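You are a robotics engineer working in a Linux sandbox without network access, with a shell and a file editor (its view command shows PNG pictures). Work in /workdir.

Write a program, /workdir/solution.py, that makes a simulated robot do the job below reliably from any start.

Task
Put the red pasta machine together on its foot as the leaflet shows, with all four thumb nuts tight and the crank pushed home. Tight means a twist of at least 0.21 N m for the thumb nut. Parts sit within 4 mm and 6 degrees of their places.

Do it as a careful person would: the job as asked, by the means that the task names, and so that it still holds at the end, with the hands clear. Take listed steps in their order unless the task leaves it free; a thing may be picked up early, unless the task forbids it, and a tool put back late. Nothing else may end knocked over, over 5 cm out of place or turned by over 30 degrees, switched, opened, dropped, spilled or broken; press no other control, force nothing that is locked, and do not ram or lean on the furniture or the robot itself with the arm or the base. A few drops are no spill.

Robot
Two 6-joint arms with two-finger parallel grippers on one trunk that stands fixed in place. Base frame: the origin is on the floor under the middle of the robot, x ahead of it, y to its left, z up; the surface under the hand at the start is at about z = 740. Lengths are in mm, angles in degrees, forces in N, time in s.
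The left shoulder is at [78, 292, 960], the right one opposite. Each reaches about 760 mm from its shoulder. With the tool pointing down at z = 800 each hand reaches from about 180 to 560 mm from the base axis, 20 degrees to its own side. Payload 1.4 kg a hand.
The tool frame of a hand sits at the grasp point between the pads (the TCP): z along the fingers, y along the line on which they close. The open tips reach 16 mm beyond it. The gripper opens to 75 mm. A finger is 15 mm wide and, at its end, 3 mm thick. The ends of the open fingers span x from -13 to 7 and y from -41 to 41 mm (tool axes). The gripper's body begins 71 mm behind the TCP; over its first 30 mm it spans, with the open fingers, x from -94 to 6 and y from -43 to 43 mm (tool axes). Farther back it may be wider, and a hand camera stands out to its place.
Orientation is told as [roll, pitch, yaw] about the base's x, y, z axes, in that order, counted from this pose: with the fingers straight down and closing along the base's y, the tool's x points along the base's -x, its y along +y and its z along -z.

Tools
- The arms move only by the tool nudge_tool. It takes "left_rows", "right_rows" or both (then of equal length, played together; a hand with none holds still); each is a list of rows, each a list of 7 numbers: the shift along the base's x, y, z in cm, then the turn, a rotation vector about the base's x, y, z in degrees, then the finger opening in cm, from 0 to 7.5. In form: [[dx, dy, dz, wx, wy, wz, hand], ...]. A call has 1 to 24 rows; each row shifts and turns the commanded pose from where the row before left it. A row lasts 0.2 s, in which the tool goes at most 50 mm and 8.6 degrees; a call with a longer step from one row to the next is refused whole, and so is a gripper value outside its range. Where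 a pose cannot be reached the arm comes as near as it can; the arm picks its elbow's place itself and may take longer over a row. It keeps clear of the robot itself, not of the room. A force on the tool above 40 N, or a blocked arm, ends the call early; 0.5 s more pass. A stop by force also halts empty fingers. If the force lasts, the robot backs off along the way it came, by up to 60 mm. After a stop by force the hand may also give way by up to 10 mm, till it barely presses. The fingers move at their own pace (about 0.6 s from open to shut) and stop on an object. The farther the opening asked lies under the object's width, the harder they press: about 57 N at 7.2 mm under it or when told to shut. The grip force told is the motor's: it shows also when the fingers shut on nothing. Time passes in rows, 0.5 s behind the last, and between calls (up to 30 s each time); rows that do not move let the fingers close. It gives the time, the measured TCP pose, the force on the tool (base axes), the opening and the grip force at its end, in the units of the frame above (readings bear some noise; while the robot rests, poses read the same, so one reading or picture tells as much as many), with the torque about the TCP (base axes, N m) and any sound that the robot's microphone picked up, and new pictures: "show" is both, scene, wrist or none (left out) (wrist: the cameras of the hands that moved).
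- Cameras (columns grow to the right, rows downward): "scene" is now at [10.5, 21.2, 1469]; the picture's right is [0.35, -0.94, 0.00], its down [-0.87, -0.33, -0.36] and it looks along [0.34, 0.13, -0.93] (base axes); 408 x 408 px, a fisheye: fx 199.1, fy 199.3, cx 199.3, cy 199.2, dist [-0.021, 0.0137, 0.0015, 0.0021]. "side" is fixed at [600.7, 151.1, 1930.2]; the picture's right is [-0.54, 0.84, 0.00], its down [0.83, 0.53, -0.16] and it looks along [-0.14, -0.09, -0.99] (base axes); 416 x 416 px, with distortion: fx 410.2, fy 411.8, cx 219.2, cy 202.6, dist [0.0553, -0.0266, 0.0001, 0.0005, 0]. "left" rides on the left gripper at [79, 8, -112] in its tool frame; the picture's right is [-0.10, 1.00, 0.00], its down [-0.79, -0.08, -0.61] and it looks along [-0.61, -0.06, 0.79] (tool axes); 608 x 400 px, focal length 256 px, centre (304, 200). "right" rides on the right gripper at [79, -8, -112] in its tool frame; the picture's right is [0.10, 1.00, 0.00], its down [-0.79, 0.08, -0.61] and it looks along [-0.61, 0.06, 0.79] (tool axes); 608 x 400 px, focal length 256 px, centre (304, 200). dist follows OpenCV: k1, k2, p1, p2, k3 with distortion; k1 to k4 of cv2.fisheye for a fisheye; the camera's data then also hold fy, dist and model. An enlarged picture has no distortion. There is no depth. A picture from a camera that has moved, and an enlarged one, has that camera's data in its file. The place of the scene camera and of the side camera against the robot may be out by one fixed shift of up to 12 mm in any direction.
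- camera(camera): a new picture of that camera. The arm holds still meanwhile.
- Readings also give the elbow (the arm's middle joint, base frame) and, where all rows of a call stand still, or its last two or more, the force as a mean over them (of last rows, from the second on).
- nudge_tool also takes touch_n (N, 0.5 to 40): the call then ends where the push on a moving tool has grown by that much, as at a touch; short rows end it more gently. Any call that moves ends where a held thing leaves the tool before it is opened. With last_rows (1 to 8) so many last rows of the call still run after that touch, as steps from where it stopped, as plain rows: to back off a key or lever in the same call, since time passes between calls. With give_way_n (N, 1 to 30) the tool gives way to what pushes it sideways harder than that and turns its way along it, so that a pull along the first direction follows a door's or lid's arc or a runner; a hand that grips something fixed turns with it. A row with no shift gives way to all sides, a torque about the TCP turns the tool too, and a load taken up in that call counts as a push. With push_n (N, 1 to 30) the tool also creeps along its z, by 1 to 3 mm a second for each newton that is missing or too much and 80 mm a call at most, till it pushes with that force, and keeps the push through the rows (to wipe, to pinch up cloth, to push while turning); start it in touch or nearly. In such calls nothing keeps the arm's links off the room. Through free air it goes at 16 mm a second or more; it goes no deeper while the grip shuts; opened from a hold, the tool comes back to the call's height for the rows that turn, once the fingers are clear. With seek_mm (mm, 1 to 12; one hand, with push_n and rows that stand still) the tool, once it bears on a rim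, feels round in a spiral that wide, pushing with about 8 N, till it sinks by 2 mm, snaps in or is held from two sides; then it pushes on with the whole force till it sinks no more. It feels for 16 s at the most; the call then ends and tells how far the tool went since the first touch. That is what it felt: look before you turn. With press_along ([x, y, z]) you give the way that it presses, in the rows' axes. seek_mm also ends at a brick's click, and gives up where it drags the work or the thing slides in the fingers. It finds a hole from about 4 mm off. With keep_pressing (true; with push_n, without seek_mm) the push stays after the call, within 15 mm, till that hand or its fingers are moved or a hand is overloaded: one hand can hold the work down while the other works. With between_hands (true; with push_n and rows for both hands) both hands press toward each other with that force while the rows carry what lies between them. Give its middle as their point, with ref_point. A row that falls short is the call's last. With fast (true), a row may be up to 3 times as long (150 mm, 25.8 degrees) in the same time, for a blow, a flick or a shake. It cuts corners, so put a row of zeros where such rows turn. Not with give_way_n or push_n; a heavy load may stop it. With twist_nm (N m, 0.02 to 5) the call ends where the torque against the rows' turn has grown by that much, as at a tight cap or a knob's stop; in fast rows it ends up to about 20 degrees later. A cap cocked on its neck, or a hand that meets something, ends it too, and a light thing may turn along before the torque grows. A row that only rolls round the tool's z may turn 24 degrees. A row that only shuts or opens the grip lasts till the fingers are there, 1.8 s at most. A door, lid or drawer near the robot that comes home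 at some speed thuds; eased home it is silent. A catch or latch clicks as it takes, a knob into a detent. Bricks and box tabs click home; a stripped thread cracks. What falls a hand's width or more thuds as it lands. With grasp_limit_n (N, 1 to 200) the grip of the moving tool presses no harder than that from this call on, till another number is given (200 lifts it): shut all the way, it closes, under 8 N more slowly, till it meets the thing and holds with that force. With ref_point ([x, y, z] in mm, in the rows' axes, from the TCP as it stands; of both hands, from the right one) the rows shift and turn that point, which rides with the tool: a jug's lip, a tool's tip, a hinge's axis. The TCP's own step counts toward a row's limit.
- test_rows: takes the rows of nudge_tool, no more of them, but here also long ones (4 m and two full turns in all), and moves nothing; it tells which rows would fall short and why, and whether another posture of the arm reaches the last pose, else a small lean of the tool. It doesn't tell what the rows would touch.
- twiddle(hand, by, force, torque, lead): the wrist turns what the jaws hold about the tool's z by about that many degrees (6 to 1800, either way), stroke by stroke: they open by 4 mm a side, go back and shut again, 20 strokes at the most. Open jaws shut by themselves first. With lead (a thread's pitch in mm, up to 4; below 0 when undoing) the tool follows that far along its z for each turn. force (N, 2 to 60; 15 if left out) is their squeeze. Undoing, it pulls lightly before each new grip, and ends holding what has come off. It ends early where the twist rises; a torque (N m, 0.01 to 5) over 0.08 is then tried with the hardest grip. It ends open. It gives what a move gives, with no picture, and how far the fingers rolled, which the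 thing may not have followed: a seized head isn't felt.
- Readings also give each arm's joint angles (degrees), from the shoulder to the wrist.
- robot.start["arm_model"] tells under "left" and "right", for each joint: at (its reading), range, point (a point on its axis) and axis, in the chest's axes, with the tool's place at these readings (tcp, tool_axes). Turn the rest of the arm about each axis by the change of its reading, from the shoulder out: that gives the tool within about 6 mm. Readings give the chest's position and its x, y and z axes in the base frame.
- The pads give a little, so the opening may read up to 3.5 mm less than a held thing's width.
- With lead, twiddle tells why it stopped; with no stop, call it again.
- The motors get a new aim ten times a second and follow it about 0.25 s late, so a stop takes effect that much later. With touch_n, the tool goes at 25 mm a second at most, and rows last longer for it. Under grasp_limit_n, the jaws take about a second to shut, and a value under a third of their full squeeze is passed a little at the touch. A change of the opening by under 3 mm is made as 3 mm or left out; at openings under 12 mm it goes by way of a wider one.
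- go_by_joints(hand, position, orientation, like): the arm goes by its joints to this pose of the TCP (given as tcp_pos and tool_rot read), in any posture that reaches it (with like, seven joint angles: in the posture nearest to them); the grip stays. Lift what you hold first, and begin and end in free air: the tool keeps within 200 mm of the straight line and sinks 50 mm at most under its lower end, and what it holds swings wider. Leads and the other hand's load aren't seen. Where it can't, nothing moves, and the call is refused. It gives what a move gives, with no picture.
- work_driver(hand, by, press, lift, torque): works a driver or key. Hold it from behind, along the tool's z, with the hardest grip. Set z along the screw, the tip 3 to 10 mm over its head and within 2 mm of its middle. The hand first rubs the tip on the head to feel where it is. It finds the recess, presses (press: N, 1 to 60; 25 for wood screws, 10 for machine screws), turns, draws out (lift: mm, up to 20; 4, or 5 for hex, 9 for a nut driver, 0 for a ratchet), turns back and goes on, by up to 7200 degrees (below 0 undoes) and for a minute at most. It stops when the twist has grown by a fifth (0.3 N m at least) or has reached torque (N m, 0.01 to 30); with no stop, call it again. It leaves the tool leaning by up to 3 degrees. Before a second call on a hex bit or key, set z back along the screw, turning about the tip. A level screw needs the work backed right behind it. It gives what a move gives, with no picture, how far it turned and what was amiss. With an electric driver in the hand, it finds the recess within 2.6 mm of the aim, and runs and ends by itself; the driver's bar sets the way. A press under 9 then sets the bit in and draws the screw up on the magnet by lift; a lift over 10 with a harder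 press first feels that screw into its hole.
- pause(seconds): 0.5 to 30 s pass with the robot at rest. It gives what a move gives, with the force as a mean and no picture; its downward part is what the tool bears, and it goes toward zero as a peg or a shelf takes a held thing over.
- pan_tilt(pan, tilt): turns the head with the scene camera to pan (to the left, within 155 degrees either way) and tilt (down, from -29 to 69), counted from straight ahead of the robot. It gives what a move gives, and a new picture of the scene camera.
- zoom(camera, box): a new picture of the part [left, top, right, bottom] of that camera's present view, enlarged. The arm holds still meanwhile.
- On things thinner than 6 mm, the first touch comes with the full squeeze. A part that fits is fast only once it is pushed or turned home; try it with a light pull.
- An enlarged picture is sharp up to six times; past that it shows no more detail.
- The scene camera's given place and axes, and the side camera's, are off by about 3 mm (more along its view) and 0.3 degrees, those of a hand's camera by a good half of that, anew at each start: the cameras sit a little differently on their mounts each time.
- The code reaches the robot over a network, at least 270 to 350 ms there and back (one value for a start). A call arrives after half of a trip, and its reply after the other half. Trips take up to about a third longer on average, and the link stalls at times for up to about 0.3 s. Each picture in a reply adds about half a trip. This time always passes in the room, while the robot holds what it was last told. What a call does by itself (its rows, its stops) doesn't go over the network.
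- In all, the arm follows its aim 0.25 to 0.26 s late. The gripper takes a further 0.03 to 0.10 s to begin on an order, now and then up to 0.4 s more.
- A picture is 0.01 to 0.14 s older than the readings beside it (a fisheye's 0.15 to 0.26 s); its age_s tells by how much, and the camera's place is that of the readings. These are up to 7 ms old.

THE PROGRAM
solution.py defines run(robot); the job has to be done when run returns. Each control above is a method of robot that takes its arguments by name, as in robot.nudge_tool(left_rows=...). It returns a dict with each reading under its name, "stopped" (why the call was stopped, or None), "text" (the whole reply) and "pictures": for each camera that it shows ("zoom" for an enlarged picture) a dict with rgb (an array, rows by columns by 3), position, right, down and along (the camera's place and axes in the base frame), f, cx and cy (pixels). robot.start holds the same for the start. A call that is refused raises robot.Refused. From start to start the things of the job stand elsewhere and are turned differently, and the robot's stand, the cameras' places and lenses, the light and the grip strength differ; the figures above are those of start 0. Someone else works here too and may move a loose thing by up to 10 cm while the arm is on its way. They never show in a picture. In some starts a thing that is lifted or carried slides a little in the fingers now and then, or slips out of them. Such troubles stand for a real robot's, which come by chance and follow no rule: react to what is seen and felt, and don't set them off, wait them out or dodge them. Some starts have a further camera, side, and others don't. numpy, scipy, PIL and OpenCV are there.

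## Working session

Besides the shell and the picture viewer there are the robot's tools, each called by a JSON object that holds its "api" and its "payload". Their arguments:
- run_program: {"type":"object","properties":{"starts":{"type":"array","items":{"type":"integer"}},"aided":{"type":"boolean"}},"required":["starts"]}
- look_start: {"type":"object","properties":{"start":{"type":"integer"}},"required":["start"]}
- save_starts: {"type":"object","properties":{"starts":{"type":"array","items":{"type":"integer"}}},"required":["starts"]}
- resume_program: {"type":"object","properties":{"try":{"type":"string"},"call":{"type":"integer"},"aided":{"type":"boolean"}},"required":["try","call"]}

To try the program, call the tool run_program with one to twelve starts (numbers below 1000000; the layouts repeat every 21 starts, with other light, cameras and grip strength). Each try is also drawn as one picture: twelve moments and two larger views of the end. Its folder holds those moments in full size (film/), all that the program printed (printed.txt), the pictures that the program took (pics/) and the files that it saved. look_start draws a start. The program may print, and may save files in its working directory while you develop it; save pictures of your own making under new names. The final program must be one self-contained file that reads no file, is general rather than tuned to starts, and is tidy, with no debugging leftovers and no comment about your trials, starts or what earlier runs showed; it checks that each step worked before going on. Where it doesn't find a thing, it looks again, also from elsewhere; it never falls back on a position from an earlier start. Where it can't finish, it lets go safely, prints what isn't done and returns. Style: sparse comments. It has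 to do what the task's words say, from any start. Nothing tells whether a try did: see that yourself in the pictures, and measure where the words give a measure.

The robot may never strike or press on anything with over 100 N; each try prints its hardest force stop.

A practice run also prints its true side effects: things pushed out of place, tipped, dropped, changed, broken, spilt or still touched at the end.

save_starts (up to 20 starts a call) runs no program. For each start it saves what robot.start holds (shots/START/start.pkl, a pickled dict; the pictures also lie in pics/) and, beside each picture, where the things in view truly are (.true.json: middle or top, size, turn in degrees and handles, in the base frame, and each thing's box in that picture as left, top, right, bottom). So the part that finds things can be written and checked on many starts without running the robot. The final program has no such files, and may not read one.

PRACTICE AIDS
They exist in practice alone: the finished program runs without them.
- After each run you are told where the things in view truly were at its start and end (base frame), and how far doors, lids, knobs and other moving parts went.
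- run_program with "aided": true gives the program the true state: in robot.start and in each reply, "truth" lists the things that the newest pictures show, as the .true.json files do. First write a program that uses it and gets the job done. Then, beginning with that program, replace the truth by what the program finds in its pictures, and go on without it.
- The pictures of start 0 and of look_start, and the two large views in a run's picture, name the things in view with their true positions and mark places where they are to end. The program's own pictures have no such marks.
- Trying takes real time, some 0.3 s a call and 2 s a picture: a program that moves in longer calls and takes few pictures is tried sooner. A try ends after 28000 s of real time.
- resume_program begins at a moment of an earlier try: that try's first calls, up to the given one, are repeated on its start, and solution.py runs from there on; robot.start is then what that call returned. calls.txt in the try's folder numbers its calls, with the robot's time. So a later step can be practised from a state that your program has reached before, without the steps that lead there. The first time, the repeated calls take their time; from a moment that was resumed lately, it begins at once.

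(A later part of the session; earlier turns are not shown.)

```bash
cd /workdir; sed -n 1,340p src/g_plan.py
```

```text
# ---------------------------------------------------------------- grasps

PINCH, TIPS = np.array([-1.0, 0.0, 9.0]), np.array([0.0, 0.0, 16.0])
LENS, GAZE = np.array([79.0, 0.0, -112.0]), np.array([-0.61, 0.0, 0.79])
HANDLE = np.array([0.0, -30.0, -58.4])
X, Y, Z = EYE


def finger_balls():
    """Balls that fill a finger: centre, radius and the margin to keep."""
    balls = []
    for z in (14.5, 11.5, 8, 4, -1, -7, -14, -23, -34, -46, -58):
        far, inner, outer = (np.interp(-z, -FINGER[:, 0], FINGER[:, i]) for i in (1, 2, 3))
        r = (outer - inner) / 2
        count = int((FINGER_EDGE - far - 2 * r) / (1.6 * r + 2)) + 2
        balls += [(x, inner + r, z, r, 0.04 * (14.5 - z)) for x in np.linspace(far + r, FINGER_EDGE - r, count)]
    return np.array(balls)


FINGER_BALLS = finger_balls()
# Link, centre and radius with the margin to keep.
ARM_BALLS = np.array([(6, x, y, -77, 17) for x in np.linspace(-83, -5, 5) for y in np.linspace(-34, 34, 5)]
                     + [(6, -44, 0, z, 36) for z in (-105, -130, -155)] + [(6, -84, 0, -95, 20), (6, 85, 0, -120, 24)]
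                     + [(6, x, 0, -122, 13) for x in (0, 18, 36, 54)]
                     + [(4, 0, 0, 0, 46), (3, 70, 0, -74, 50), (3, 60, 0, -30, 48), (3, 0, 0, 0, 50), (2, 0, 0, 0, 55)]
                     + [(2, x, 0, 60, 48) for x in (40, 90, 140, 190)] + [(1, 0, 0, z, 52) for z in (80, 140, 200)], float)


def carried(places, points):
    """Points as each of an array of poses carries them."""
    return np.einsum('nij,kj->nki', places[:, :3, :3], points, optimize=True) + places[:, None, :3, 3]


def finger_centres(tools, widths):
    sides = [carried(tools, FINGER_BALLS[:, :3] * (1, s, 1)) + (s * widths / 2 * tools[:, :3, 1].T).T[:, None] for s in BOTH]
    return np.concatenate(sides, 1)


def arm_balls(arm, q, widths):
    """Centres and radii of balls that fill an arm in each of the postures q, its fingers at each of the widths."""
    links = arm.links(q)
    centres = [carried(links[k], ARM_BALLS[ARM_BALLS[:, 0] == k, 1:4]) for k in (6, 4, 3, 2, 1)]
    centres += [finger_centres(links[6], w + np.zeros(len(q))) for w in widths]
    return np.concatenate(centres, 1), np.r_[ARM_BALLS[:, 4], np.tile(FINGER_BALLS[:, 3] + FINGER_BALLS[:, 4], 2 * len(widths))]


def gaps_between(moving, still):
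    return np.array([(cdist(centres, still[0][0]) - moving[1][:, None] - still[1]).min() for centres in moving[0]])


def sites(kind):
    """Where a part can be pinched: point, closing axis, width, cost, and whether that serves only to fetch it."""
    def signed(*values):
        return sorted({s * v for v in values for s in BOTH})

    def around(point, axis, width, cost, step=15, rough=False):
        return [(point, rot(axis * a) @ X, width, cost, rough) for a in range(0, 180, step)]

    if kind in FRAMES:
        return ([((x, 0, z), Y, 22, abs(x) / 12 + (z > 50), abs(x) > 35) for x in signed(0, 16, 30, 47) for z in (54, 47)]
                + [((x, 0, 31), Y, 22, 4, True) for x in signed(47)]
                + [((0, 19, 30), X, 32 if kind == 'dial frame' else 22, 5, True), ((0, -2, 31), Z, 62, 5, False)])
    if kind == 'chute':
        return [((0, y, z), X, 52, abs(y) / 12 + z - 9, abs(y) > 45) for y in signed(0, 20, 40, 58) for z in (8, 9.5, 11)]
    if kind == 'scraper':
        return ([((0, y, z), X, 4, abs(y) / 20 + z / 3 - 3, abs(y) > 50) for y in signed(0, 20, 40, 66) for z in (10, 12)]
                + [((x, y, 7.5), Z, 15, 5, abs(y) > 50) for x in signed(3) for y in signed(0, 40, 64)])
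    if kind == 'bearing':
        return ([((x, 0, z), Y, 14, 1.5 * (x == 0) + z / 4 - 5, False) for x in signed(0, 6.5) for z in (21, 24)]
                + [((0, 0, z), X, 23, 2, False) for z in (12, 22)] + [((0, 0, 6), Y, 14, 2, False), ((0, 0, 15), Z, 30, 4, True)])
    if kind == 'roller':
        return [s for y in signed(0, 14, 35, 62) for s in around((0, y, 0), Y, 25, abs(y) / 7, 12, abs(y) > 20)]
    if kind == 'yoke':
        return ([((x, 0, 24.5), Y, 22, abs(x) / 12, abs(x) > 35) for x in signed(0, 16, 30, 47)]
                + [((x, 0, 26.4), Z, 11, 5, False) for x in signed(14)])
    if kind == 'nut':
        return around((0, 0, 12), Z, 27.5, 0) + [((0, 0, 8.5), Z, 17, 3, True)]
    if kind == 'hopper':
        return ([((0, y, z), Y, 3.2, 1, False) for y in signed(71.7) for z in (24, 28)]
                + [((0, y, 33), X, 58.8, 1 + abs(y) / 20, False) for y in signed(0, 25, 50)]
                + [((s * 25.2, y, 28), ry(s * 20) @ X, 2.6, 3 + abs(y) / 25, False) for s in BOTH for y in signed(0, 40)])
    return (around((0, -9, 0), Y, 20, 2, 15, True) + around(HANDLE, Y, 19.2, 1, 10) + around(HANDLE - 16 * Y, Y, 19.2, 2, 10)
            + [((0, -7.5, z), Y, 4.7, 2, True) for z in (-20, -32)])


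class Grasps:
    """Tool poses in a part's frame that pinch it without touching it elsewhere."""

    def __init__(self, kind):
        rows = []
        for point, axis, width, cost, rough in sites(kind):
            first = unit(np.cross(axis, Z if abs(axis[2]) < 0.999 else Y))
            backs = (0,) if kind == 'chute' else (0, 3)
            for along, y, back in itertools.product([rot(axis * a) @ first for a in range(0, 360, 9)], (axis, -axis), backs):
                turn = np.c_[np.cross(y, along), y, along]
                rows.append((pose(turn, point - turn @ PINCH - back * along), width, cost + back / 2, rough))
        tools, widths, costs, rough = map(np.array, zip(*rows))
        free = (SHAPES[kind].distance(finger_centres(tools, widths + 4)) > np.tile(FINGER_BALLS[:, 3], 2) + 0.3).all(1)
        near = ARM_BALLS[ARM_BALLS[:, 0] == 6]
        free &= (SHAPES[kind].distance(carried(tools, near[:, 1:4])) > near[:, 4]).all(1)
        if kind == 'scraper':
            ends = carried(np.linalg.inv(tools), np.array([(0, -83, 7), (0, 83, 7)])) - LENS
            costs = costs + 4 * ~((unit(ends) @ GAZE > 0.82) & (ends[..., 0] > -70)).any(1)
        self.tools, self.widths, self.costs, self.rough = tools[free], widths[free], costs[free], rough[free]
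        self.grips, self.spans, self.scooping = self.tools, self.widths, False

    def slanted(self, shape, reached):
        """The same grips, taken at a slant: the part turns as the pads close on it."""
        angles = np.array([(a, b) for a in (0, -15, 15, -29, 29, -42, 42) for b in (0, -20, 20, -40, 40) if 0 < np.hypot(a, b) < 52])
        tools = self.tools[:, None] @ np.array([nudged(np.eye(4), (0, 0, 0, a, 0, b), PINCH) for a, b in angles])
        i, j = np.nonzero(reached(tools))
        tools, spans, caught = tools[i, j], np.full(len(i), np.inf), np.zeros((len(i), 2), bool)
        pads = np.tile((FINGER_BALLS[:, 2] < 10) & (FINGER_BALLS[:, 2] > -8), 2)
        for extra in np.arange(44, -8, -4):
            gaps = shape.distance(finger_centres(tools, (self.widths[i] + extra).clip(0))) - np.tile(FINGER_BALLS[:, 3], 2)
            spans = np.where((gaps.min(1) > -0.3) & ((extra == 44) | (spans == self.widths[i] + extra + 4)), self.widths[i] + extra, spans)
            caught |= (pads & (gaps < -0.5)).reshape(len(i), 2, len(FINGER_BALLS)).any(2)
        good = caught.all(1) & (spans < 68)
        other, i, j = copy.copy(self), i[good], j[good]
        other.tools, other.spans, other.grips, other.widths = tools[good], spans[good], self.tools[i], self.widths[i]
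        other.costs, other.rough = self.costs[i] + 2 + (norm(angles[j] * (1, 0.7), axis=1) / 13) ** 2, np.ones(len(i), bool)
        return other

    def scooped(self):
        """Grips with which a hand that lies on its side tips a standing scraper onto its lower finger."""
        tips, rows = carried(self.tools, TIPS[None])[:, 0], []
        for i in np.flatnonzero((self.widths == 4) & (self.tools[:, 2, 2] < -0.999) & (np.abs(tips[:, 2] - 5) < 0.1)):
            for s, tilt, yaw in itertools.product(BOTH, (30, 38, 46, 52, 55, 58, 61), (0, -11, 11)):
                turn = rz(yaw) @ ry(s * tilt) @ self.tools[i, :3, :3]
                lower = (-5 * np.sign(turn[0, 2]), tips[i, 1], 0.5 + 2.8 * abs(turn[2, 1]))
                tool = pose(turn, lower + 5 * np.sign(turn[2, 1]) * turn[:, 1] - turn @ TIPS)
                rows.append((tool, self.tools[i], self.costs[i] + 8 - abs(tips[i, 1]) / 12 + (tilt / 20) ** 2 + abs(yaw) / 7 + 40 * (tilt > 56)))
        other = copy.copy(self)
        other.tools, other.grips, other.costs = map(np.array, zip(*rows))
        other.widths, other.spans, other.rough, other.scooping = *(np.full(len(rows), value) for value in (4, 4, True)), True
        return other


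def way_out(tools):
    """The steepest way up that keeps the fingers in their planes."""
    y = tools[..., :3, 1]
    return unit(UP - y * y[..., 2:] - 0.05 * tools[..., :3, 2])


def raised(tools, by):
    tools = tools.copy()
    tools[..., :3, 3] += by
    return tools


# ---------------------------------------------------------------- planning

ROOMY, HOVER, OTHER_ARM = 10.0, 45.0, 265.0
PARK = np.array([-8.0, -25, 108, 75, 90, 0])
ALOFT = np.array([-6.0, -25, 100, 25, 90, 0])
MEETING = np.array([380.0, 0, 960])


class Target:
    """A pose to bring a part to, from so far along a direction; the hand may have to shift on from there."""

    def __init__(self, place, cost=0.0, entry=30.0, way=UP, seat=None, turned=False, onward=None):
        self.place, self.cost, self.entry, self.way = place, cost, entry, way
        self.seat, self.final, self.turned, self.onward = seat, seat is not None, turned, onward

    def gate(self):
        return shifted(self.place, (self.entry - 14) * self.way)

    def adopt(self, place, axis):
        """Takes over how a part is turned about an axis round which it looks the same."""
        turn = pose(rot(axis * (rotvec(inv(self.place) @ place) @ axis)))
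        self.place, self.seat = self.place @ turn, self.seat @ turn


class Move:
    """A pinch, told in the part's frame, and where the part goes with it."""

    def __init__(self, arm, grasps, index, gap, target, cost):
        self.arm, self.gap, self.target, self.cost = arm, gap, target, cost
        self.tool, self.grip, self.rough = grasps.tools[index], grasps.grips[index], grasps.rough[index]
        self.width, self.span, self.scooping = grasps.widths[index], grasps.spans[index], grasps.scooping


Push = collections.namedtuple('Push', 'cost arm tool normal width shift at')


def pushed(thing, at, shift):
    """Where a part gets when a point of it is shifted over the table; pushed off its middle, it trails round."""
    point = apply(thing.place, at)
    out = (point - thing.middle()) * (1, 1, 0)
    out *= 1 + (0.6 * thing.shape.radius) ** 2 / max(out @ out, 1)
    turn = np.degrees(np.arctan2(np.cross(out, shift)[2], 1e-3 + out @ (out + shift)))
    return nudged(thing.place, np.r_[shift, turn * UP], point)


def stroke_costs(wrist, reached):
    """The cost of a short stroke from each of the evenly turned poses along the last axis, going clockwise."""
    free, steps = reached, 0
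    for k in range(1, 11):
        free = free & np.roll(reached & (np.abs(wrist - np.roll(wrist, -1, -1)) < 60), k, -1)
        steps = steps + free
    return np.where(steps >= 3, 0.6 * (10 - steps), np.inf)


class Planner:
    def __init__(self, bench, arms):
        self.bench, self.arms, self.known = bench, arms, {}

    def grasps(self, kind):
            self.known[kind] = Grasps(kind)
        return self.known[kind]

    def clearance(self, centres, radii, but=(), cap=ROOMY, table=True):
        """The least gap, up to cap, between each row of balls and the room."""
        points, radii = centres.reshape(-1, 3), np.broadcast_to(radii, centres.shape[:2]).ravel()
        above = points[:, 2] - TABLE_Z - radii
        gaps = np.minimum(cap, above + np.minimum(3, 3 * above + 2)) if table else np.full(len(points), float(cap))
        for normal, level in self.bench.walls:
            gaps = np.minimum(gaps, level - 5 - points @ normal - radii)
        x, y, z = points.T.copy()
        for shape, place in self.bench.bodies(but) + [(TRUNK, np.eye(4))]:
            corners = apply(place, shape.corners)
            low, high, reach = corners.min(0), corners.max(0), radii + cap
            i = np.flatnonzero((z - reach < high[2]) & (y - reach < high[1]) & (y + reach > low[1]))
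            i = i[(x[i] - reach[i] < high[0]) & (x[i] + reach[i] > low[0])]
            local = apply(inv(place), points[i])
            for piece in shape.pieces if len(i) else []:
                j = np.flatnonzero(np.maximum(piece.low - local, local - piece.high).max(1) < reach[i])
                gaps[i[j]] = np.minimum(gaps[i[j]], piece.distance(local[j]) - radii[i[j]])
        return gaps.reshape(centres.shape[:2]).min(1)

    def arm_clearance(self, arm, q, widths, but=(), cap=ROOMY, load=None):
        """The same for an arm in each of the postures q, its fingers at each of the widths, with a load in its hand."""
        centres, radii = arm_balls(arm, q, widths)
        room = np.minimum(self.clearance(centres, radii, but, cap), (centres[..., 1] * arm.side - radii).min(1) + OTHER_ARM)
        for other in self.arms:
            if other is not arm and other.held:
                room = np.minimum(room, gaps_between((centres, radii), arm_balls(other, other.q[None], [other.width])))
        return room if load is None else np.minimum(room, self.clearance(carried(arm.tool(q), load), 2.0, but, cap))

    def route(self, arm, goal, opening):
        """The corners of a way through joint space that keeps clear of the room."""
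        held = [arm.held] if arm.held else []
        load = apply(arm.in_hand, arm.held.shape.at[::len(arm.held.shape.at) // 90]) if held else None
        widths, nodes = {arm.width, max(opening, arm.width)}, [arm.q, goal]
        for q in nodes[:2]:
            tool = arm.tool(q)
            back = unit((arm.tool(PARK)[:3, 3] - tool[:3, 3]) * (1, 1, 0))
            options = [arm.joints(shifted(tool, up * UP + pull * back)) for up, pull in ((45, 0), (100, 15), (160, 70))]
            options += [q - (0, a, 0, 0, 0, 0) for a in (7, 18)] + [np.r_[q[0], PARK[1:k], q[k:]] for k in (4, 6)]
            nodes += [option for option in options if slack(option) > 2]
        nodes = np.array(nodes + [PARK])
        ends = arm.tool(nodes[:2])[:, :3, 3]
        rooms = self.arm_clearance(arm, nodes[:2], widths, held, 28, load)
        costs = norm((nodes[:, None] - nodes) * (8, 8, 7, 6, 5, 5), axis=2) / 40 + 3
        checked = set()
        while True:
            before, way = dijkstra(costs, indices=1, return_predecessors=True)[1], [0]
            while way[-1] != 1:
                way.append(before[way[-1]])
            fresh = {tuple(sorted(edge)) for edge in zip(way, way[1:])} - checked
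            if not fresh:
                return nodes[way[1:]]
            for a, b in fresh:
                path = np.array(arm.sweep(nodes[a], nodes[b], 14))
                away = norm(arm.tool(path)[:, None, :3, 3] - ends, axis=2)
                wanted = np.maximum(rooms + 0.25 * away, np.minimum(rooms + away - 20, 8)).min(1).clip(None, 30) - 2
                lack = wanted - self.arm_clearance(arm, path, widths, held, 28, load)
                costs[a, b] = costs[b, a] = costs[a, b] + 3 * lack.max().clip(0)
            checked |= fresh

    def strain(self, arm, tools, away, elbow=30, least=2.5):
        """Postures for tool poses, and how awkward they are there and a way off; inf out of reach."""
        q, off = arm.joints(tools), arm.joints(raised(tools, away))
        spare = np.minimum(slack(q), slack(off) + 1)
        with np.errstate(invalid='ignore'):
            cost = ((14 - spare).clip(0) / 3 + (50 - q[..., 2]).clip(0) / 10 + (np.abs(q[..., 4] - 90) / 50) ** 4
                    + (np.degrees(np.arccos(-tools[..., 2, 2].clip(-1, 1))) / 36) ** 2)
            return q, np.where((spare > least) & (np.abs(q[..., 4] - 90) < 76) & (q[..., 2] > elbow), cost, np.inf)

    def unseen(self, thing, point, tools):
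        """For each tool pose, whether something hides a point of a part from the hand's camera."""
        return depth_along(self.bench.bodies([thing]), point, unit(carried(tools, LENS[None])[:, 0] - point)) < 150

    def picks(self, arm, thing, place, grasps, among):
        """The cost of each of these grasps on a part at a place, and how far the fingers may stand off it."""
        tools, widths = place @ grasps.tools[among], grasps.spans[among]
        q, cost = self.strain(arm, tools, HOVER * way_out(tools))
        gaps, i = np.zeros(len(among)), np.flatnonzero(np.isfinite(cost))
        if len(i):
            room = self.arm_clearance(arm, q[i], [widths[i], widths[i] + 6], [thing], 6)
            cost[i] += np.where(room > 0.5, 5 / room.clip(0.5), np.inf)
            i = i[room > 0.5]
            gaps[i] = 3
        if len(i):
            tips = finger_centres(tools[i], np.minimum(widths[i] + 18, 75))
            wide = self.clearance(tips, np.tile(FINGER_BALLS[:, 3], 2), [thing], 3, False) > 2.5
            wide &= tips[..., 2].min(1) > TABLE_Z + 0.5
            gaps[i[wide]], cost[i[~wide]] = 9, cost[i[~wide]] + 2
            cost[i] += 5 * self.unseen(thing, apply(place, thing.shape.middle), raised(tools[i], 20 * UP))
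            cost[i] += ((40 - q[i, 2]).clip(0) / 6) ** 2
        if len(i) and grasps.tools is not grasps.grips:
            swung = carried(tools[i] @ np.linalg.inv(grasps.grips[among[i]]), thing.shape.at[::len(thing.shape.at) // 40])
            cost[i] += 6 * (self.clearance(swung, 0, [thing], 3, False) < 2)
        return cost + grasps.costs[among], gaps

    def drops(self, arm, thing, grips, widths, costs, targets, limit=np.inf, leeway=0.0, enough=1):
        """The cost of each pair of a grip and a target; room for the hand is checked till enough cheap ones are found."""
        places, away = np.array([t.place for t in targets]), np.array([t.way * t.entry for t in targets])
        tools = places[None] @ grips[:, None]
        q, cost = self.strain(arm, tools, away, 46 - 8 * leeway, 5.5 - 1.5 * leeway)
        postures = [q]
        if targets[0].final:
            cost = cost + (6 * (tools[..., 2, :3] @ GAZE + 0.5).clip(0)) ** 2
        if targets[0].turned:
            cost = cost + stroke_costs(q[..., 5], np.isfinite(cost))
        if targets[0].onward is not None:
            q, more = self.strain(arm, raised(tools, np.array([t.onward for t in targets])), HOVER * UP, 35, 4 - leeway)
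            postures, cost = postures + [q], cost + more / 4
        cost = (cost + costs[:, None] + [t.cost for t in targets]).ravel()
        order, total = np.argsort(cost)[:8000], np.full(len(cost), np.inf)
        for start in range(0, len(order), 200):
            i = order[start:start + 200]
            i = i[cost[i] + 0.8 < min(limit, np.sort(total)[:enough][-1])]
            if not len(i):
                break
            width = widths[i // len(targets)]
            room = leeway + np.min([self.arm_clearance(arm, q.reshape(-1, 6)[i], [width, width + 5], [thing], 6) for q in postures], 0)
            total[i] = cost[i] + np.where(room > 0.3, 5 / room.clip(0.3), np.inf)
        return np.where(total < limit, total, np.inf).reshape(len(grips), -1)

    def best_target(self, arm, targets, leeway=2.0):
        """The best of the targets for the part in a hand, if it can reach any."""
        if not targets:
            return None
        costs = self.drops(arm, arm.held, inv(arm.in_hand)[None], np.array([arm.width + 2]), np.zeros(1), targets, leeway=leeway)
        return targets[np.argmin(costs)] if np.isfinite(costs).any() else None
```

```bash
cd /workdir; sed -n 340,640p src/g_plan.py
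```

```text
        return targets[np.argmin(costs)] if np.isfinite(costs).any() else None

    def pickable(self, thing, grasps, place):
        """Per arm, the grasps that it can take on a part at a place: indices, costs and finger gaps."""
        among, options = np.flatnonzero((place @ grasps.tools)[:, 2, 2] < -0.1), {}
        for arm in self.arms:
            cost, gaps = self.picks(arm, thing, place, grasps, among)
            cost += thing.shunned(arm, grasps.tools[among])
            i = np.argsort(cost)[:np.isfinite(cost).sum()]
            if len(i):
                options[arm] = among[i], cost[i], gaps[i]
        return options

    def hardship(self, thing, place):
        """How hard a part at a place will be to pinch once the machine stands."""
        self.bench.fixtures['machine'] = Thing('machine', self.bench.foot.place)
        options = self.pickable(thing, self.grasps(thing.kind), place)
        del self.bench.fixtures['machine']
        return min((costs[0] for _, costs, _ in options.values()), default=np.inf)

    def best_move(self, thing, grasps, options, targets, most=2000):
        best = None
        for arm, (among, costs, gaps) in options.items():
            i = np.flatnonzero(~(grasps.rough[among] & targets[0].final))[:most]
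            if len(i):
                total = self.drops(arm, thing, grasps.grips[among[i]], grasps.widths[among[i]], costs[i], targets,
                                   best.cost if best else np.inf)
                g, t = np.unravel_index(np.argmin(total), total.shape)
                if np.isfinite(total[g, t]):
                    best = Move(arm, grasps, among[i[g]], gaps[i[g]], targets[t], total[g, t])
        return best

    def spots(self, thing, rests, count=140):
        """Free places on the table's near part to set a part down at."""
        shape, yaws = thing.shape, range(0, 360, 30)
        turned = np.array([self.bench.rested(shape, rz(a) @ r, np.zeros(3)) for r in rests for a in yaws])
        grid = np.mgrid[280:500:25, -500:501:25, :1].reshape(3, -1).T
        places = np.concatenate([raised(turned, at) for at in grid[self.bench.on_table(grid, 35)]])
        points = carried(places, shape.at[::len(shape.at) // 40])
        room = np.where(self.bench.on_table(points, 15).all(1), self.clearance(points, 0, [thing], 45, False), 0)
        room[(self.bench.floor(points) > TABLE_Z).any(1)] = 0
        room = np.minimum(room, self.bench.foot.shape.distance(apply(inv(self.bench.foot.place), points)).min(1) / 1.6)
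        places, room = places[room > 14], room[room > 14]
        chosen = np.argsort(-room - 35 * RANDOM.random(len(room)))
        return [Target(places[i], 60 / room[i]) for i in chosen[:count * 4]]

    def finishing_costs(self, thing, goals, spots):
        """What it would cost to take a part from each spot to its goal, going by reach alone at the spot."""
        grasps, places = self.grasps(thing.kind), np.array([s.place for s in spots])
        best = np.full(len(spots), np.inf)
        for arm in self.arms:
            among = np.flatnonzero(~grasps.rough)
            costs = self.drops(arm, thing, grasps.tools[among], grasps.widths[among], grasps.costs[among], goals, 30, 0, 1000).min(1)
            i = np.argsort(costs)[:min(np.isfinite(costs).sum(), 150)]
            if len(i):
                tools = places[:, None] @ grasps.tools[among[i]]
                low = carried(tools.reshape(-1, 4, 4), LOWEST)[..., 2].min(1).reshape(tools.shape[:2]) < TABLE_Z + 0.7
                best = np.minimum(best, (self.strain(arm, tools, HOVER * UP)[1] + costs[i] + np.where(low, np.inf, 0)).min(1))
        return best

    def waystations(self, thing, goals):
        """Spots to set a part down at, each with what it would still cost from there."""
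        nearest = nearest_rest(thing)
        spots = self.spots(thing, [RESTS[thing.kind][0]] + [nearest] * (nearest is not RESTS[thing.kind][0]))
        left = self.finishing_costs(thing, goals, spots) if spots else np.array([])
        good = np.array([s.place for s, cost in zip(spots, left) if np.isfinite(cost)])
        for spot, cost in zip(spots, left):
            if np.isinf(cost):
                apart = (3 - np.einsum('nij,ij->n', good[:, :3, :3], spot.place[:3, :3])
                         + norm(good[:, :3, 3] - spot.place[:3, 3], axis=1) / 150).min() if len(good) else 0
                cost = 25 + 3 * apart
            spot.cost += cost
        return spots

    def stroke(self, nut):
        """The arm and the tool poses of the longest stroke that turns a nut clockwise on its stud."""
        best = (0, None, None)
        for arm, tilt in itertools.product(self.arms, range(-54, 55, 9)):
            turns = [rz(a) @ ry(tilt) @ DOWN for a in range(0, -720, -6)]
            tools = np.array([pose(turn, apply(nut.place, (0, 0, 12)) - turn @ PINCH) for turn in turns])
            q, cost = self.strain(arm, tools, -10 * UP, 40, 8)
            free = np.isfinite(cost)
            if free.any():
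                free[free] = self.arm_clearance(arm, q[free], [28, 48], [nut], 6) > 0.5
            first = 0
            for i in np.flatnonzero(free):
                first = first if i and free[i - 1] and np.abs(q[i] - q[i - 1]).max() < 25 else i
                start = max(first, i - 32)
                worth = (i - start) / (1 + cost[start:i + 1].mean() / 12)
                best = max(best, (worth, arm, tools[start:i + 1]), key=lambda b: b[0])
        if not best[0]:
            raise Trouble('the nut cannot be turned')
        return best[1:]

    def pushing_grip(self, crank, seat):
        """The arm and the grip on the crank's hub with which it is best pushed in."""
        grasps, push, best = self.grasps('crank'), np.r_[seat[:3, 1], 0, 0, 0], (np.inf, None, None)
        among = np.flatnonzero(norm(carried(grasps.tools, PINCH[None])[:, 0, ::2], axis=1) < 4)
        for arm in self.arms:
            costs = self.picks(arm, crank, seat, grasps, among)[0] / 3 + crank.shunned(arm, grasps.tools[among])
            for i in np.flatnonzero(np.isfinite(costs)):
                q = arm.joints(seat @ grasps.tools[among[i]])
                cost = costs[i] + 100 * np.abs(torques(arm.side, q, seat[:3, 3], push)[3:]).max() + (16 - slack(q)).clip(0)
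                best = min(best, (cost, arm, grasps.tools[among[i]]), key=lambda b: b[0])
        if best[1] is None:
            raise Trouble('the crank cannot be pushed')
        return best[1:]

    def plan(self, thing, goals, aside=False):
        """The next move for a part: to its goal or, where that is out of reach or awkward, to a better place."""
        grasps = self.grasps(thing.kind)
        options = self.pickable(thing, grasps, thing.place)
        direct = None if aside else self.best_move(thing, grasps, options, goals)
        if direct and direct.cost < 13 + 6 * (thing.moves + (thing.kind == 'crank')):
            return direct
        moves, tiers = [direct], [(grasps, options)]
        if min((costs[0] for _, costs, _ in options.values()), default=np.inf) > 14 and thing.kind not in ROUND:
            standing = thing.kind == 'scraper' and thing.place[2, 2] > 0.9
            awkward = [grasps.slanted(thing.shape, lambda tools: self.within_reach(thing.place @ tools, 0.3 if standing else 1))]
            awkward += [grasps.scooped()] if standing else []
            tiers += [(others, self.pickable(thing, others, thing.place)) for others in awkward]
        spots = any(options for _, options in tiers) and self.waystations(thing, goals)
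        moves += [self.best_move(thing, grasps, options, spots, 120) for grasps, options in tiers if spots]
        return min(filter(None, moves), key=lambda move: move.cost + move.target.final * (3 - 6 * thing.moves), default=None)

    def within_reach(self, tools, most_tilt):
        low = carried(tools.reshape(-1, 4, 4), LOWEST)[..., 2].min(1).reshape(tools.shape[:-2]) < TABLE_Z
        reached = np.any([np.isfinite(self.strain(arm, tools, HOVER * UP)[1]) for arm in self.arms], 0)
        return reached & ~low & (np.abs(tools[..., 2, 1]) <= most_tilt)

    def handover(self, giver, taker):
        """The posture in which one hand best holds out a scraper, and how the other takes it by its faces."""
        thing, grasps = giver.held, self.grasps('scraper')
        apart = np.abs(carried(grasps.tools, PINCH[None])[:, 0, 1] - apply(inv(giver.in_hand), PINCH)[1])
        among = np.flatnonzero((grasps.widths == 4) & (grasps.tools[:, 2, 2] < -0.85) & (apart > 35))
        turns = itertools.product(range(0, 360, 15), (-20, 0, 20), (-55, -45, -35, 35, 45, 55))
        places = np.array([pose(rz(yaw) @ rx(pitch) @ ry(roll), MEETING) for yaw, pitch, roll in turns])
        postures, costs = self.strain(giver, places @ inv(giver.in_hand), HOVER * UP, 45, 10)
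        q, more = self.strain(taker, places[:, None] @ grasps.tools[among], HOVER * UP, 45, 10)
        costs, best = costs[:, None] + more + grasps.costs[among] + thing.shunned(taker, grasps.tools[among]), (np.inf,)
        for i in np.argsort(costs.min(1))[:20]:
            j = np.argsort(costs[i])[:min(np.isfinite(costs[i]).sum(), 40)]
            if len(j) and self.arm_clearance(giver, postures[i][None], [33], [thing], 20)[0] > 15:
                room = np.minimum(gaps_between(arm_balls(taker, q[i, j], [22]), arm_balls(giver, postures[i][None], [33])),
                                  self.arm_clearance(taker, q[i, j], [22], [thing], 20))
                total = costs[i, j] + np.where(room > 6, 80 / room.clip(6), np.inf)
                best = min(best, (total.min(), postures[i], among[j[np.argmin(total)]]), key=lambda b: b[0])
        if np.isinf(best[0]):
            raise Trouble('the scraper cannot be handed over')
        return best[1], Move(taker, grasps, best[2], 9, None, best[0])

    def drag(self, thing):
        """The cost of sliding a part to where it can be pinched, and the first push on the way there."""
        start, queue, visited = thing.place, [(0.0, 0.0, thing.place, None, False)], []
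        points = [thing.shape.middle + y * Y for y in ((0, -64, 64) if thing.kind == 'scraper' else (0,))]
        while queue and len(visited) < 24:
            _, cost, place, first, there = queue.pop(int(np.argmin([entry[0] for entry in queue])))
            if there:
                return cost, first
            if any(norm(offset(place, other)) < 14 for other in visited):
                continue
            visited.append(place)
            thing.place = place
            hardship = self.hardship(thing, place) if first else np.inf
            if np.isfinite(hardship):
                queue.append((0.4 * (cost + 1.5 * hardship) - 6, cost + 1.5 * hardship, place, first, True))
            tries = itertools.product(range(0, 360, 15), points) if hardship > 12 else []
            for push in [p for a, at in tries for p in self.pushes(thing, rz(a) @ X, at, self.arms)]:
                (x, y, _), total = apply(place, push.at) + push.shift, cost + push.cost + 3
                behind, beside, _ = apply(inv(self.bench.foot.place), (x, y, 0))
                remote = max(np.hypot(x - 60, abs(y) - 300) - 590, 0) / 4 + max(190 - abs(beside), 0) / 4 * (behind > 0)
                queue.append((0.4 * total + remote, total, pushed(thing, push.at, push.shift), first or push, False))
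            thing.place = start
        return min([(cost, first) for _, cost, _, first, there in queue if there], key=lambda r: r[0], default=(np.inf, None))

    def pushes(self, thing, way, at, arms, like=None):
        """The best pushes along a way through a point of a part, one for each arm and length; a given tool pose is best kept."""
        points, heading = apply(thing.place, thing.shape.at), rz(np.degrees(np.arctan2(way[1], way[0])))
        at_end = norm(at - thing.shape.middle) > 1
        if at_end and abs(way @ thing.place[:3, 1]) > 0.72:
            return []
        track = carried(np.array([pushed(thing, at, far * way) for far in PUSH_LENGTHS]), thing.shape.at[::len(points) // 60])
        lane = np.where(self.bench.on_table(track, 20).all(1), self.clearance(track, 0, [thing], 25, False), -np.inf)
        lengths, found = PUSH_LENGTHS[np.cumprod(lane > min(3, lane[0] - 1)) > 0][:5 if at_end else None], []
        points, normals = points[np.abs((points - apply(thing.place, at)) @ heading[:, 1]) < 2], PUSH_NORMALS @ heading.T
        tools = raised(pose(heading) @ PUSH_TOOLS, points[np.argmin(normals @ points.T, 1)])
        costs = PUSH_COSTS if like is None else PUSH_COSTS + 5 * norm(tools[:, :3, :3] - like[:3, :3], axis=(1, 2))
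        for arm in arms if len(lengths) > 1 else []:
            i, worst, room = np.arange(len(tools)), np.zeros(len(tools)), np.full(len(tools), 8.0)
            for far, spare in zip(lengths, lane):
                q, strain = self.strain(arm, raised(tools[i], far * way - 5 * (not far) * normals[i]), 38 * UP, 25, 2)
                worst[i] = np.maximum(worst[i], strain)
                chosen = np.argsort((costs + worst + 50 / room ** 2)[i])[:min(np.isfinite(strain).sum(), 150 if far else 1200)]
                i, q = i[chosen], q[chosen]
                if len(i):
                    room[i] = np.minimum(room[i], 2 + self.arm_clearance(arm, q, [PUSH_WIDTHS[i]], [thing] * bool(far), 6))
                    i = i[room[i] > 1]
                if not len(i):
                    break
                if far:
                    total = (costs * (0.6 + far / 100) + worst + 50 / room ** 2)[i] + 20 / max(spare, 2)
                    total += 5 * self.unseen(thing, apply(thing.place, at), raised(tools[i], 25 * UP))
                    k = i[np.argmin(total)]
                    found.append(Push(total.min(), arm, tools[k], normals[k], PUSH_WIDTHS[k], far * way, at))
        return found


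def push_poses():
    """Tool poses that touch the origin to push it along x: with the back of the shut fingers, or with both as a fork."""
    backs = [(ry(-12) @ rz(-90 * s) @ DOWN, (x, s * np.interp(-z, -FINGER[:, 0], FINGER[:, 3]), z), 0, cost)
             for s in BOTH for x, z, cost in ((1.5, 12, 12), (-1, 9, 5), (-4, 4, 2), (-7, -2, 0))]
    forks = [(rz(180) @ DOWN, (FINGER_EDGE, 0, 8), 14, 1), (ry(-42) @ DOWN, (-13, 0, 8), 14, 1),
             (ry(-90) @ DOWN, (-1, 0, 16), 14, 3), (rx(180) @ ry(-90) @ DOWN, (1, 0, 16), 14, 3)]
    rows = []
    for (square, contact, width, cost), slope, yaw in itertools.product(
            backs + forks, (14, 17, 20, 23, 26, 30, *range(35, 100, 7)), (0, -13, 13)):
        for swing in range(-24, 25, 8) if width else range(-63, 64, 9):
            face = rz(yaw) @ ry(90 - slope)
            turn, skew = face @ rx(swing) @ square, abs(yaw) / 5 + (swing / 12) ** 2 * bool(width)
            rows.append((pose(turn, -turn @ contact), face[:, 0], width,
                         cost + skew + (max(36 - slope, 0) / 7) ** 2 + max(slope - 70, 0) / 7))
    return map(np.array, zip(*rows))


PUSH_TOOLS, PUSH_NORMALS, PUSH_WIDTHS, PUSH_COSTS = push_poses()
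PUSH_LENGTHS = np.array([0, 15, 30, 50, 70, 95, 120.0])
RANDOM = np.random.default_rng(1)
# The corners of the hand that can be lowest.
LOWEST = np.array([(6, 0, 16), (-6, 0, 16), (-25, 0, -5), (-65, 0, -38), (-100, 0, -62), (110, 0, -105)], float)


# ---------------------------------------------------------------- the leaflet's steps

# Per part: how far from its seat it meets narrow places, with how much it feels along x and y at each,
# and how closely it has to be aimed at the first.
GATES = {'dial frame': ({STUD_TOP: (1, 1)}, (1.2, 1.2, 1, 2, 2, 1.5)), 'crank frame': ({STUD_TOP: (1, 1)}, (1.2, 1.2, 1, 2, 2, 1.5)),
         'chute': ({62: (0.4, 1), 4: (1, 0.4)}, (2, 1.0, 1, 2.5, 3, 1.2)),
         'scraper': ({22: (1, 0.4), 12: (0.5, 1)}, (1.1, 1.2, 1, 0.7, 4, 0.5)),
         'bearing': ({10: (1, 1)}, (1.0, 1.0, 1, 2.5, 2.5, 1.5)),
         'roller': ({18: (1, 0.6), 6.4: (0.4, 1)}, (1.3, 1.0, 1, 1.5, 8, 0.8)),
         'yoke': ({41.5: (1, 1)}, (1.2, 1.2, 1, 2, 2, 1.5)), 'nut': ({9.5: (1, 1)}, (0.8, 0.8, 1, 2.5, 2.5, 20)),
         'hopper': ({9: (1, 1)}, (1.3, 1.3, 1, 1.5, 3, 0.9)), 'crank': ({21.4: (1, 1)}, (1.2, 1, 1.2, 2, 10, 2))}


ROUND = {'nut': Z, 'roller': Y, 'crank': Y}


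def misfit(thing, seat):
    """How far a part is from its seat; 1 is as far as may be. Studs and pins leave it little room sideways."""
    turn = rotvec(inv(seat) @ thing.place) * (1 - ROUND.get(thing.kind, 0))
    off = thing.middle() - apply(seat, thing.shape.middle)
    sideways = 5.5 if thing.kind in (*FRAMES, 'yoke', 'hopper') else 3.4
    return max(norm(off[:2]) / sideways, off[2] / (9.5 if thing.kind == 'nut' else 4.3), -off[2] / 6, norm(turn) / 5)


def lead_ins(kind):
    """Ways into a close fit, told at its gate: the pose to land in, then stages of pose, sideways wrench and rows.

    Held askew, the part dips a corner in, and is pushed along till the walls line it up."""
    def dipped(turn, corner, at):
        return pose(turn, at - turn @ corner)

    ways = []
    for a, b in itertools.product(BOTH, BOTH) if kind == 'bearing' else ():
        first = dipped(ry(4.5 * a) @ rx(-6.5 * b), (11.5 * a, 7 * b, 0), (9.9 * a, 5.4 * b, -1.3))
        push = np.array([2.4 * a, 2.4 * b, 0, 0, 0, 0])
        ways.append((first, [(shifted(first, (2 * a, 2 * b, -2.5)), push, 9), (pose(EYE, -5 * UP), push / 2, 5)]))
    for a in BOTH if kind == 'scraper' else ():
        first, push = dipped(ry(22 * a), (2 * a, 0, 0), (0, 0, -0.5)), np.array([2.0 * a, 0, 0, 0, 0, 0])
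        ways.append((first, [(shifted(first, (1.5 * a, 0, -3)), push, 7), (pose(EYE, (0.5 * a, 0, -5)), push / 2, 8)]))
    return ways


def goals_for(kind, seat):
    """The poses in which a part sits right, or from which it drops or swings into its seat."""
    entry = max(GATES[kind][0]) + 14
    if kind == 'crank':
        turned = {a: seat @ pose(ry(a)) for a in range(-110, 111, 10)}
        return [Target(place, abs(a) / 14, entry, -seat[:3, 1], place,
                       onward=apply(turned[np.clip(a, -30, 30)], HANDLE) - apply(place, HANDLE)) for a, place in turned.items()]
    turns = [rz(a) for a in range(0, 360, 15 if kind == 'nut' else PERIOD.get(kind, 360))]
    if kind == 'roller':
        turns = [turn @ ry(a) for turn in turns for a in range(-60, 61, 12)]
    drops = {'chute': (0, 2, 4, 6), 'roller': (0, 6, 12)}.get(kind, (0,))
    return [Target(seat @ pose(turn, drop * UP), drop / 3, entry - drop, UP, seat @ pose(turn), kind == 'nut')
            for turn in turns for drop in drops]


STEPS = [[('dial frame', (0, STUD_Y, 0), 0), ('crank frame', (0, -STUD_Y, 0), 180)],
         [('chute', (0, 0, 0), 0)],
         [('scraper', (a * ROLLER_X, 0, 40), 0) for a in (1, -1)],
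         [('bearing', (a * ROLLER_X, b * STUD_Y, 52), 0) for a in (1, -1) for b in BOTH],
         [('roller', (a * ROLLER_X, 0, 68.1), 0) for a in (1, -1)],
         [('yoke', (0, b * STUD_Y, FRAME_TOP), 0) for b in BOTH],
         [('nut', (a * STUD_X, b * STUD_Y, YOKE_TOP), 0) for a in (1, -1) for b in BOTH],
         [('hopper', (0, 0, YOKE_TOP - 8.2), 0)],
         [('crank', (0, -110, 30), 0)]]
```

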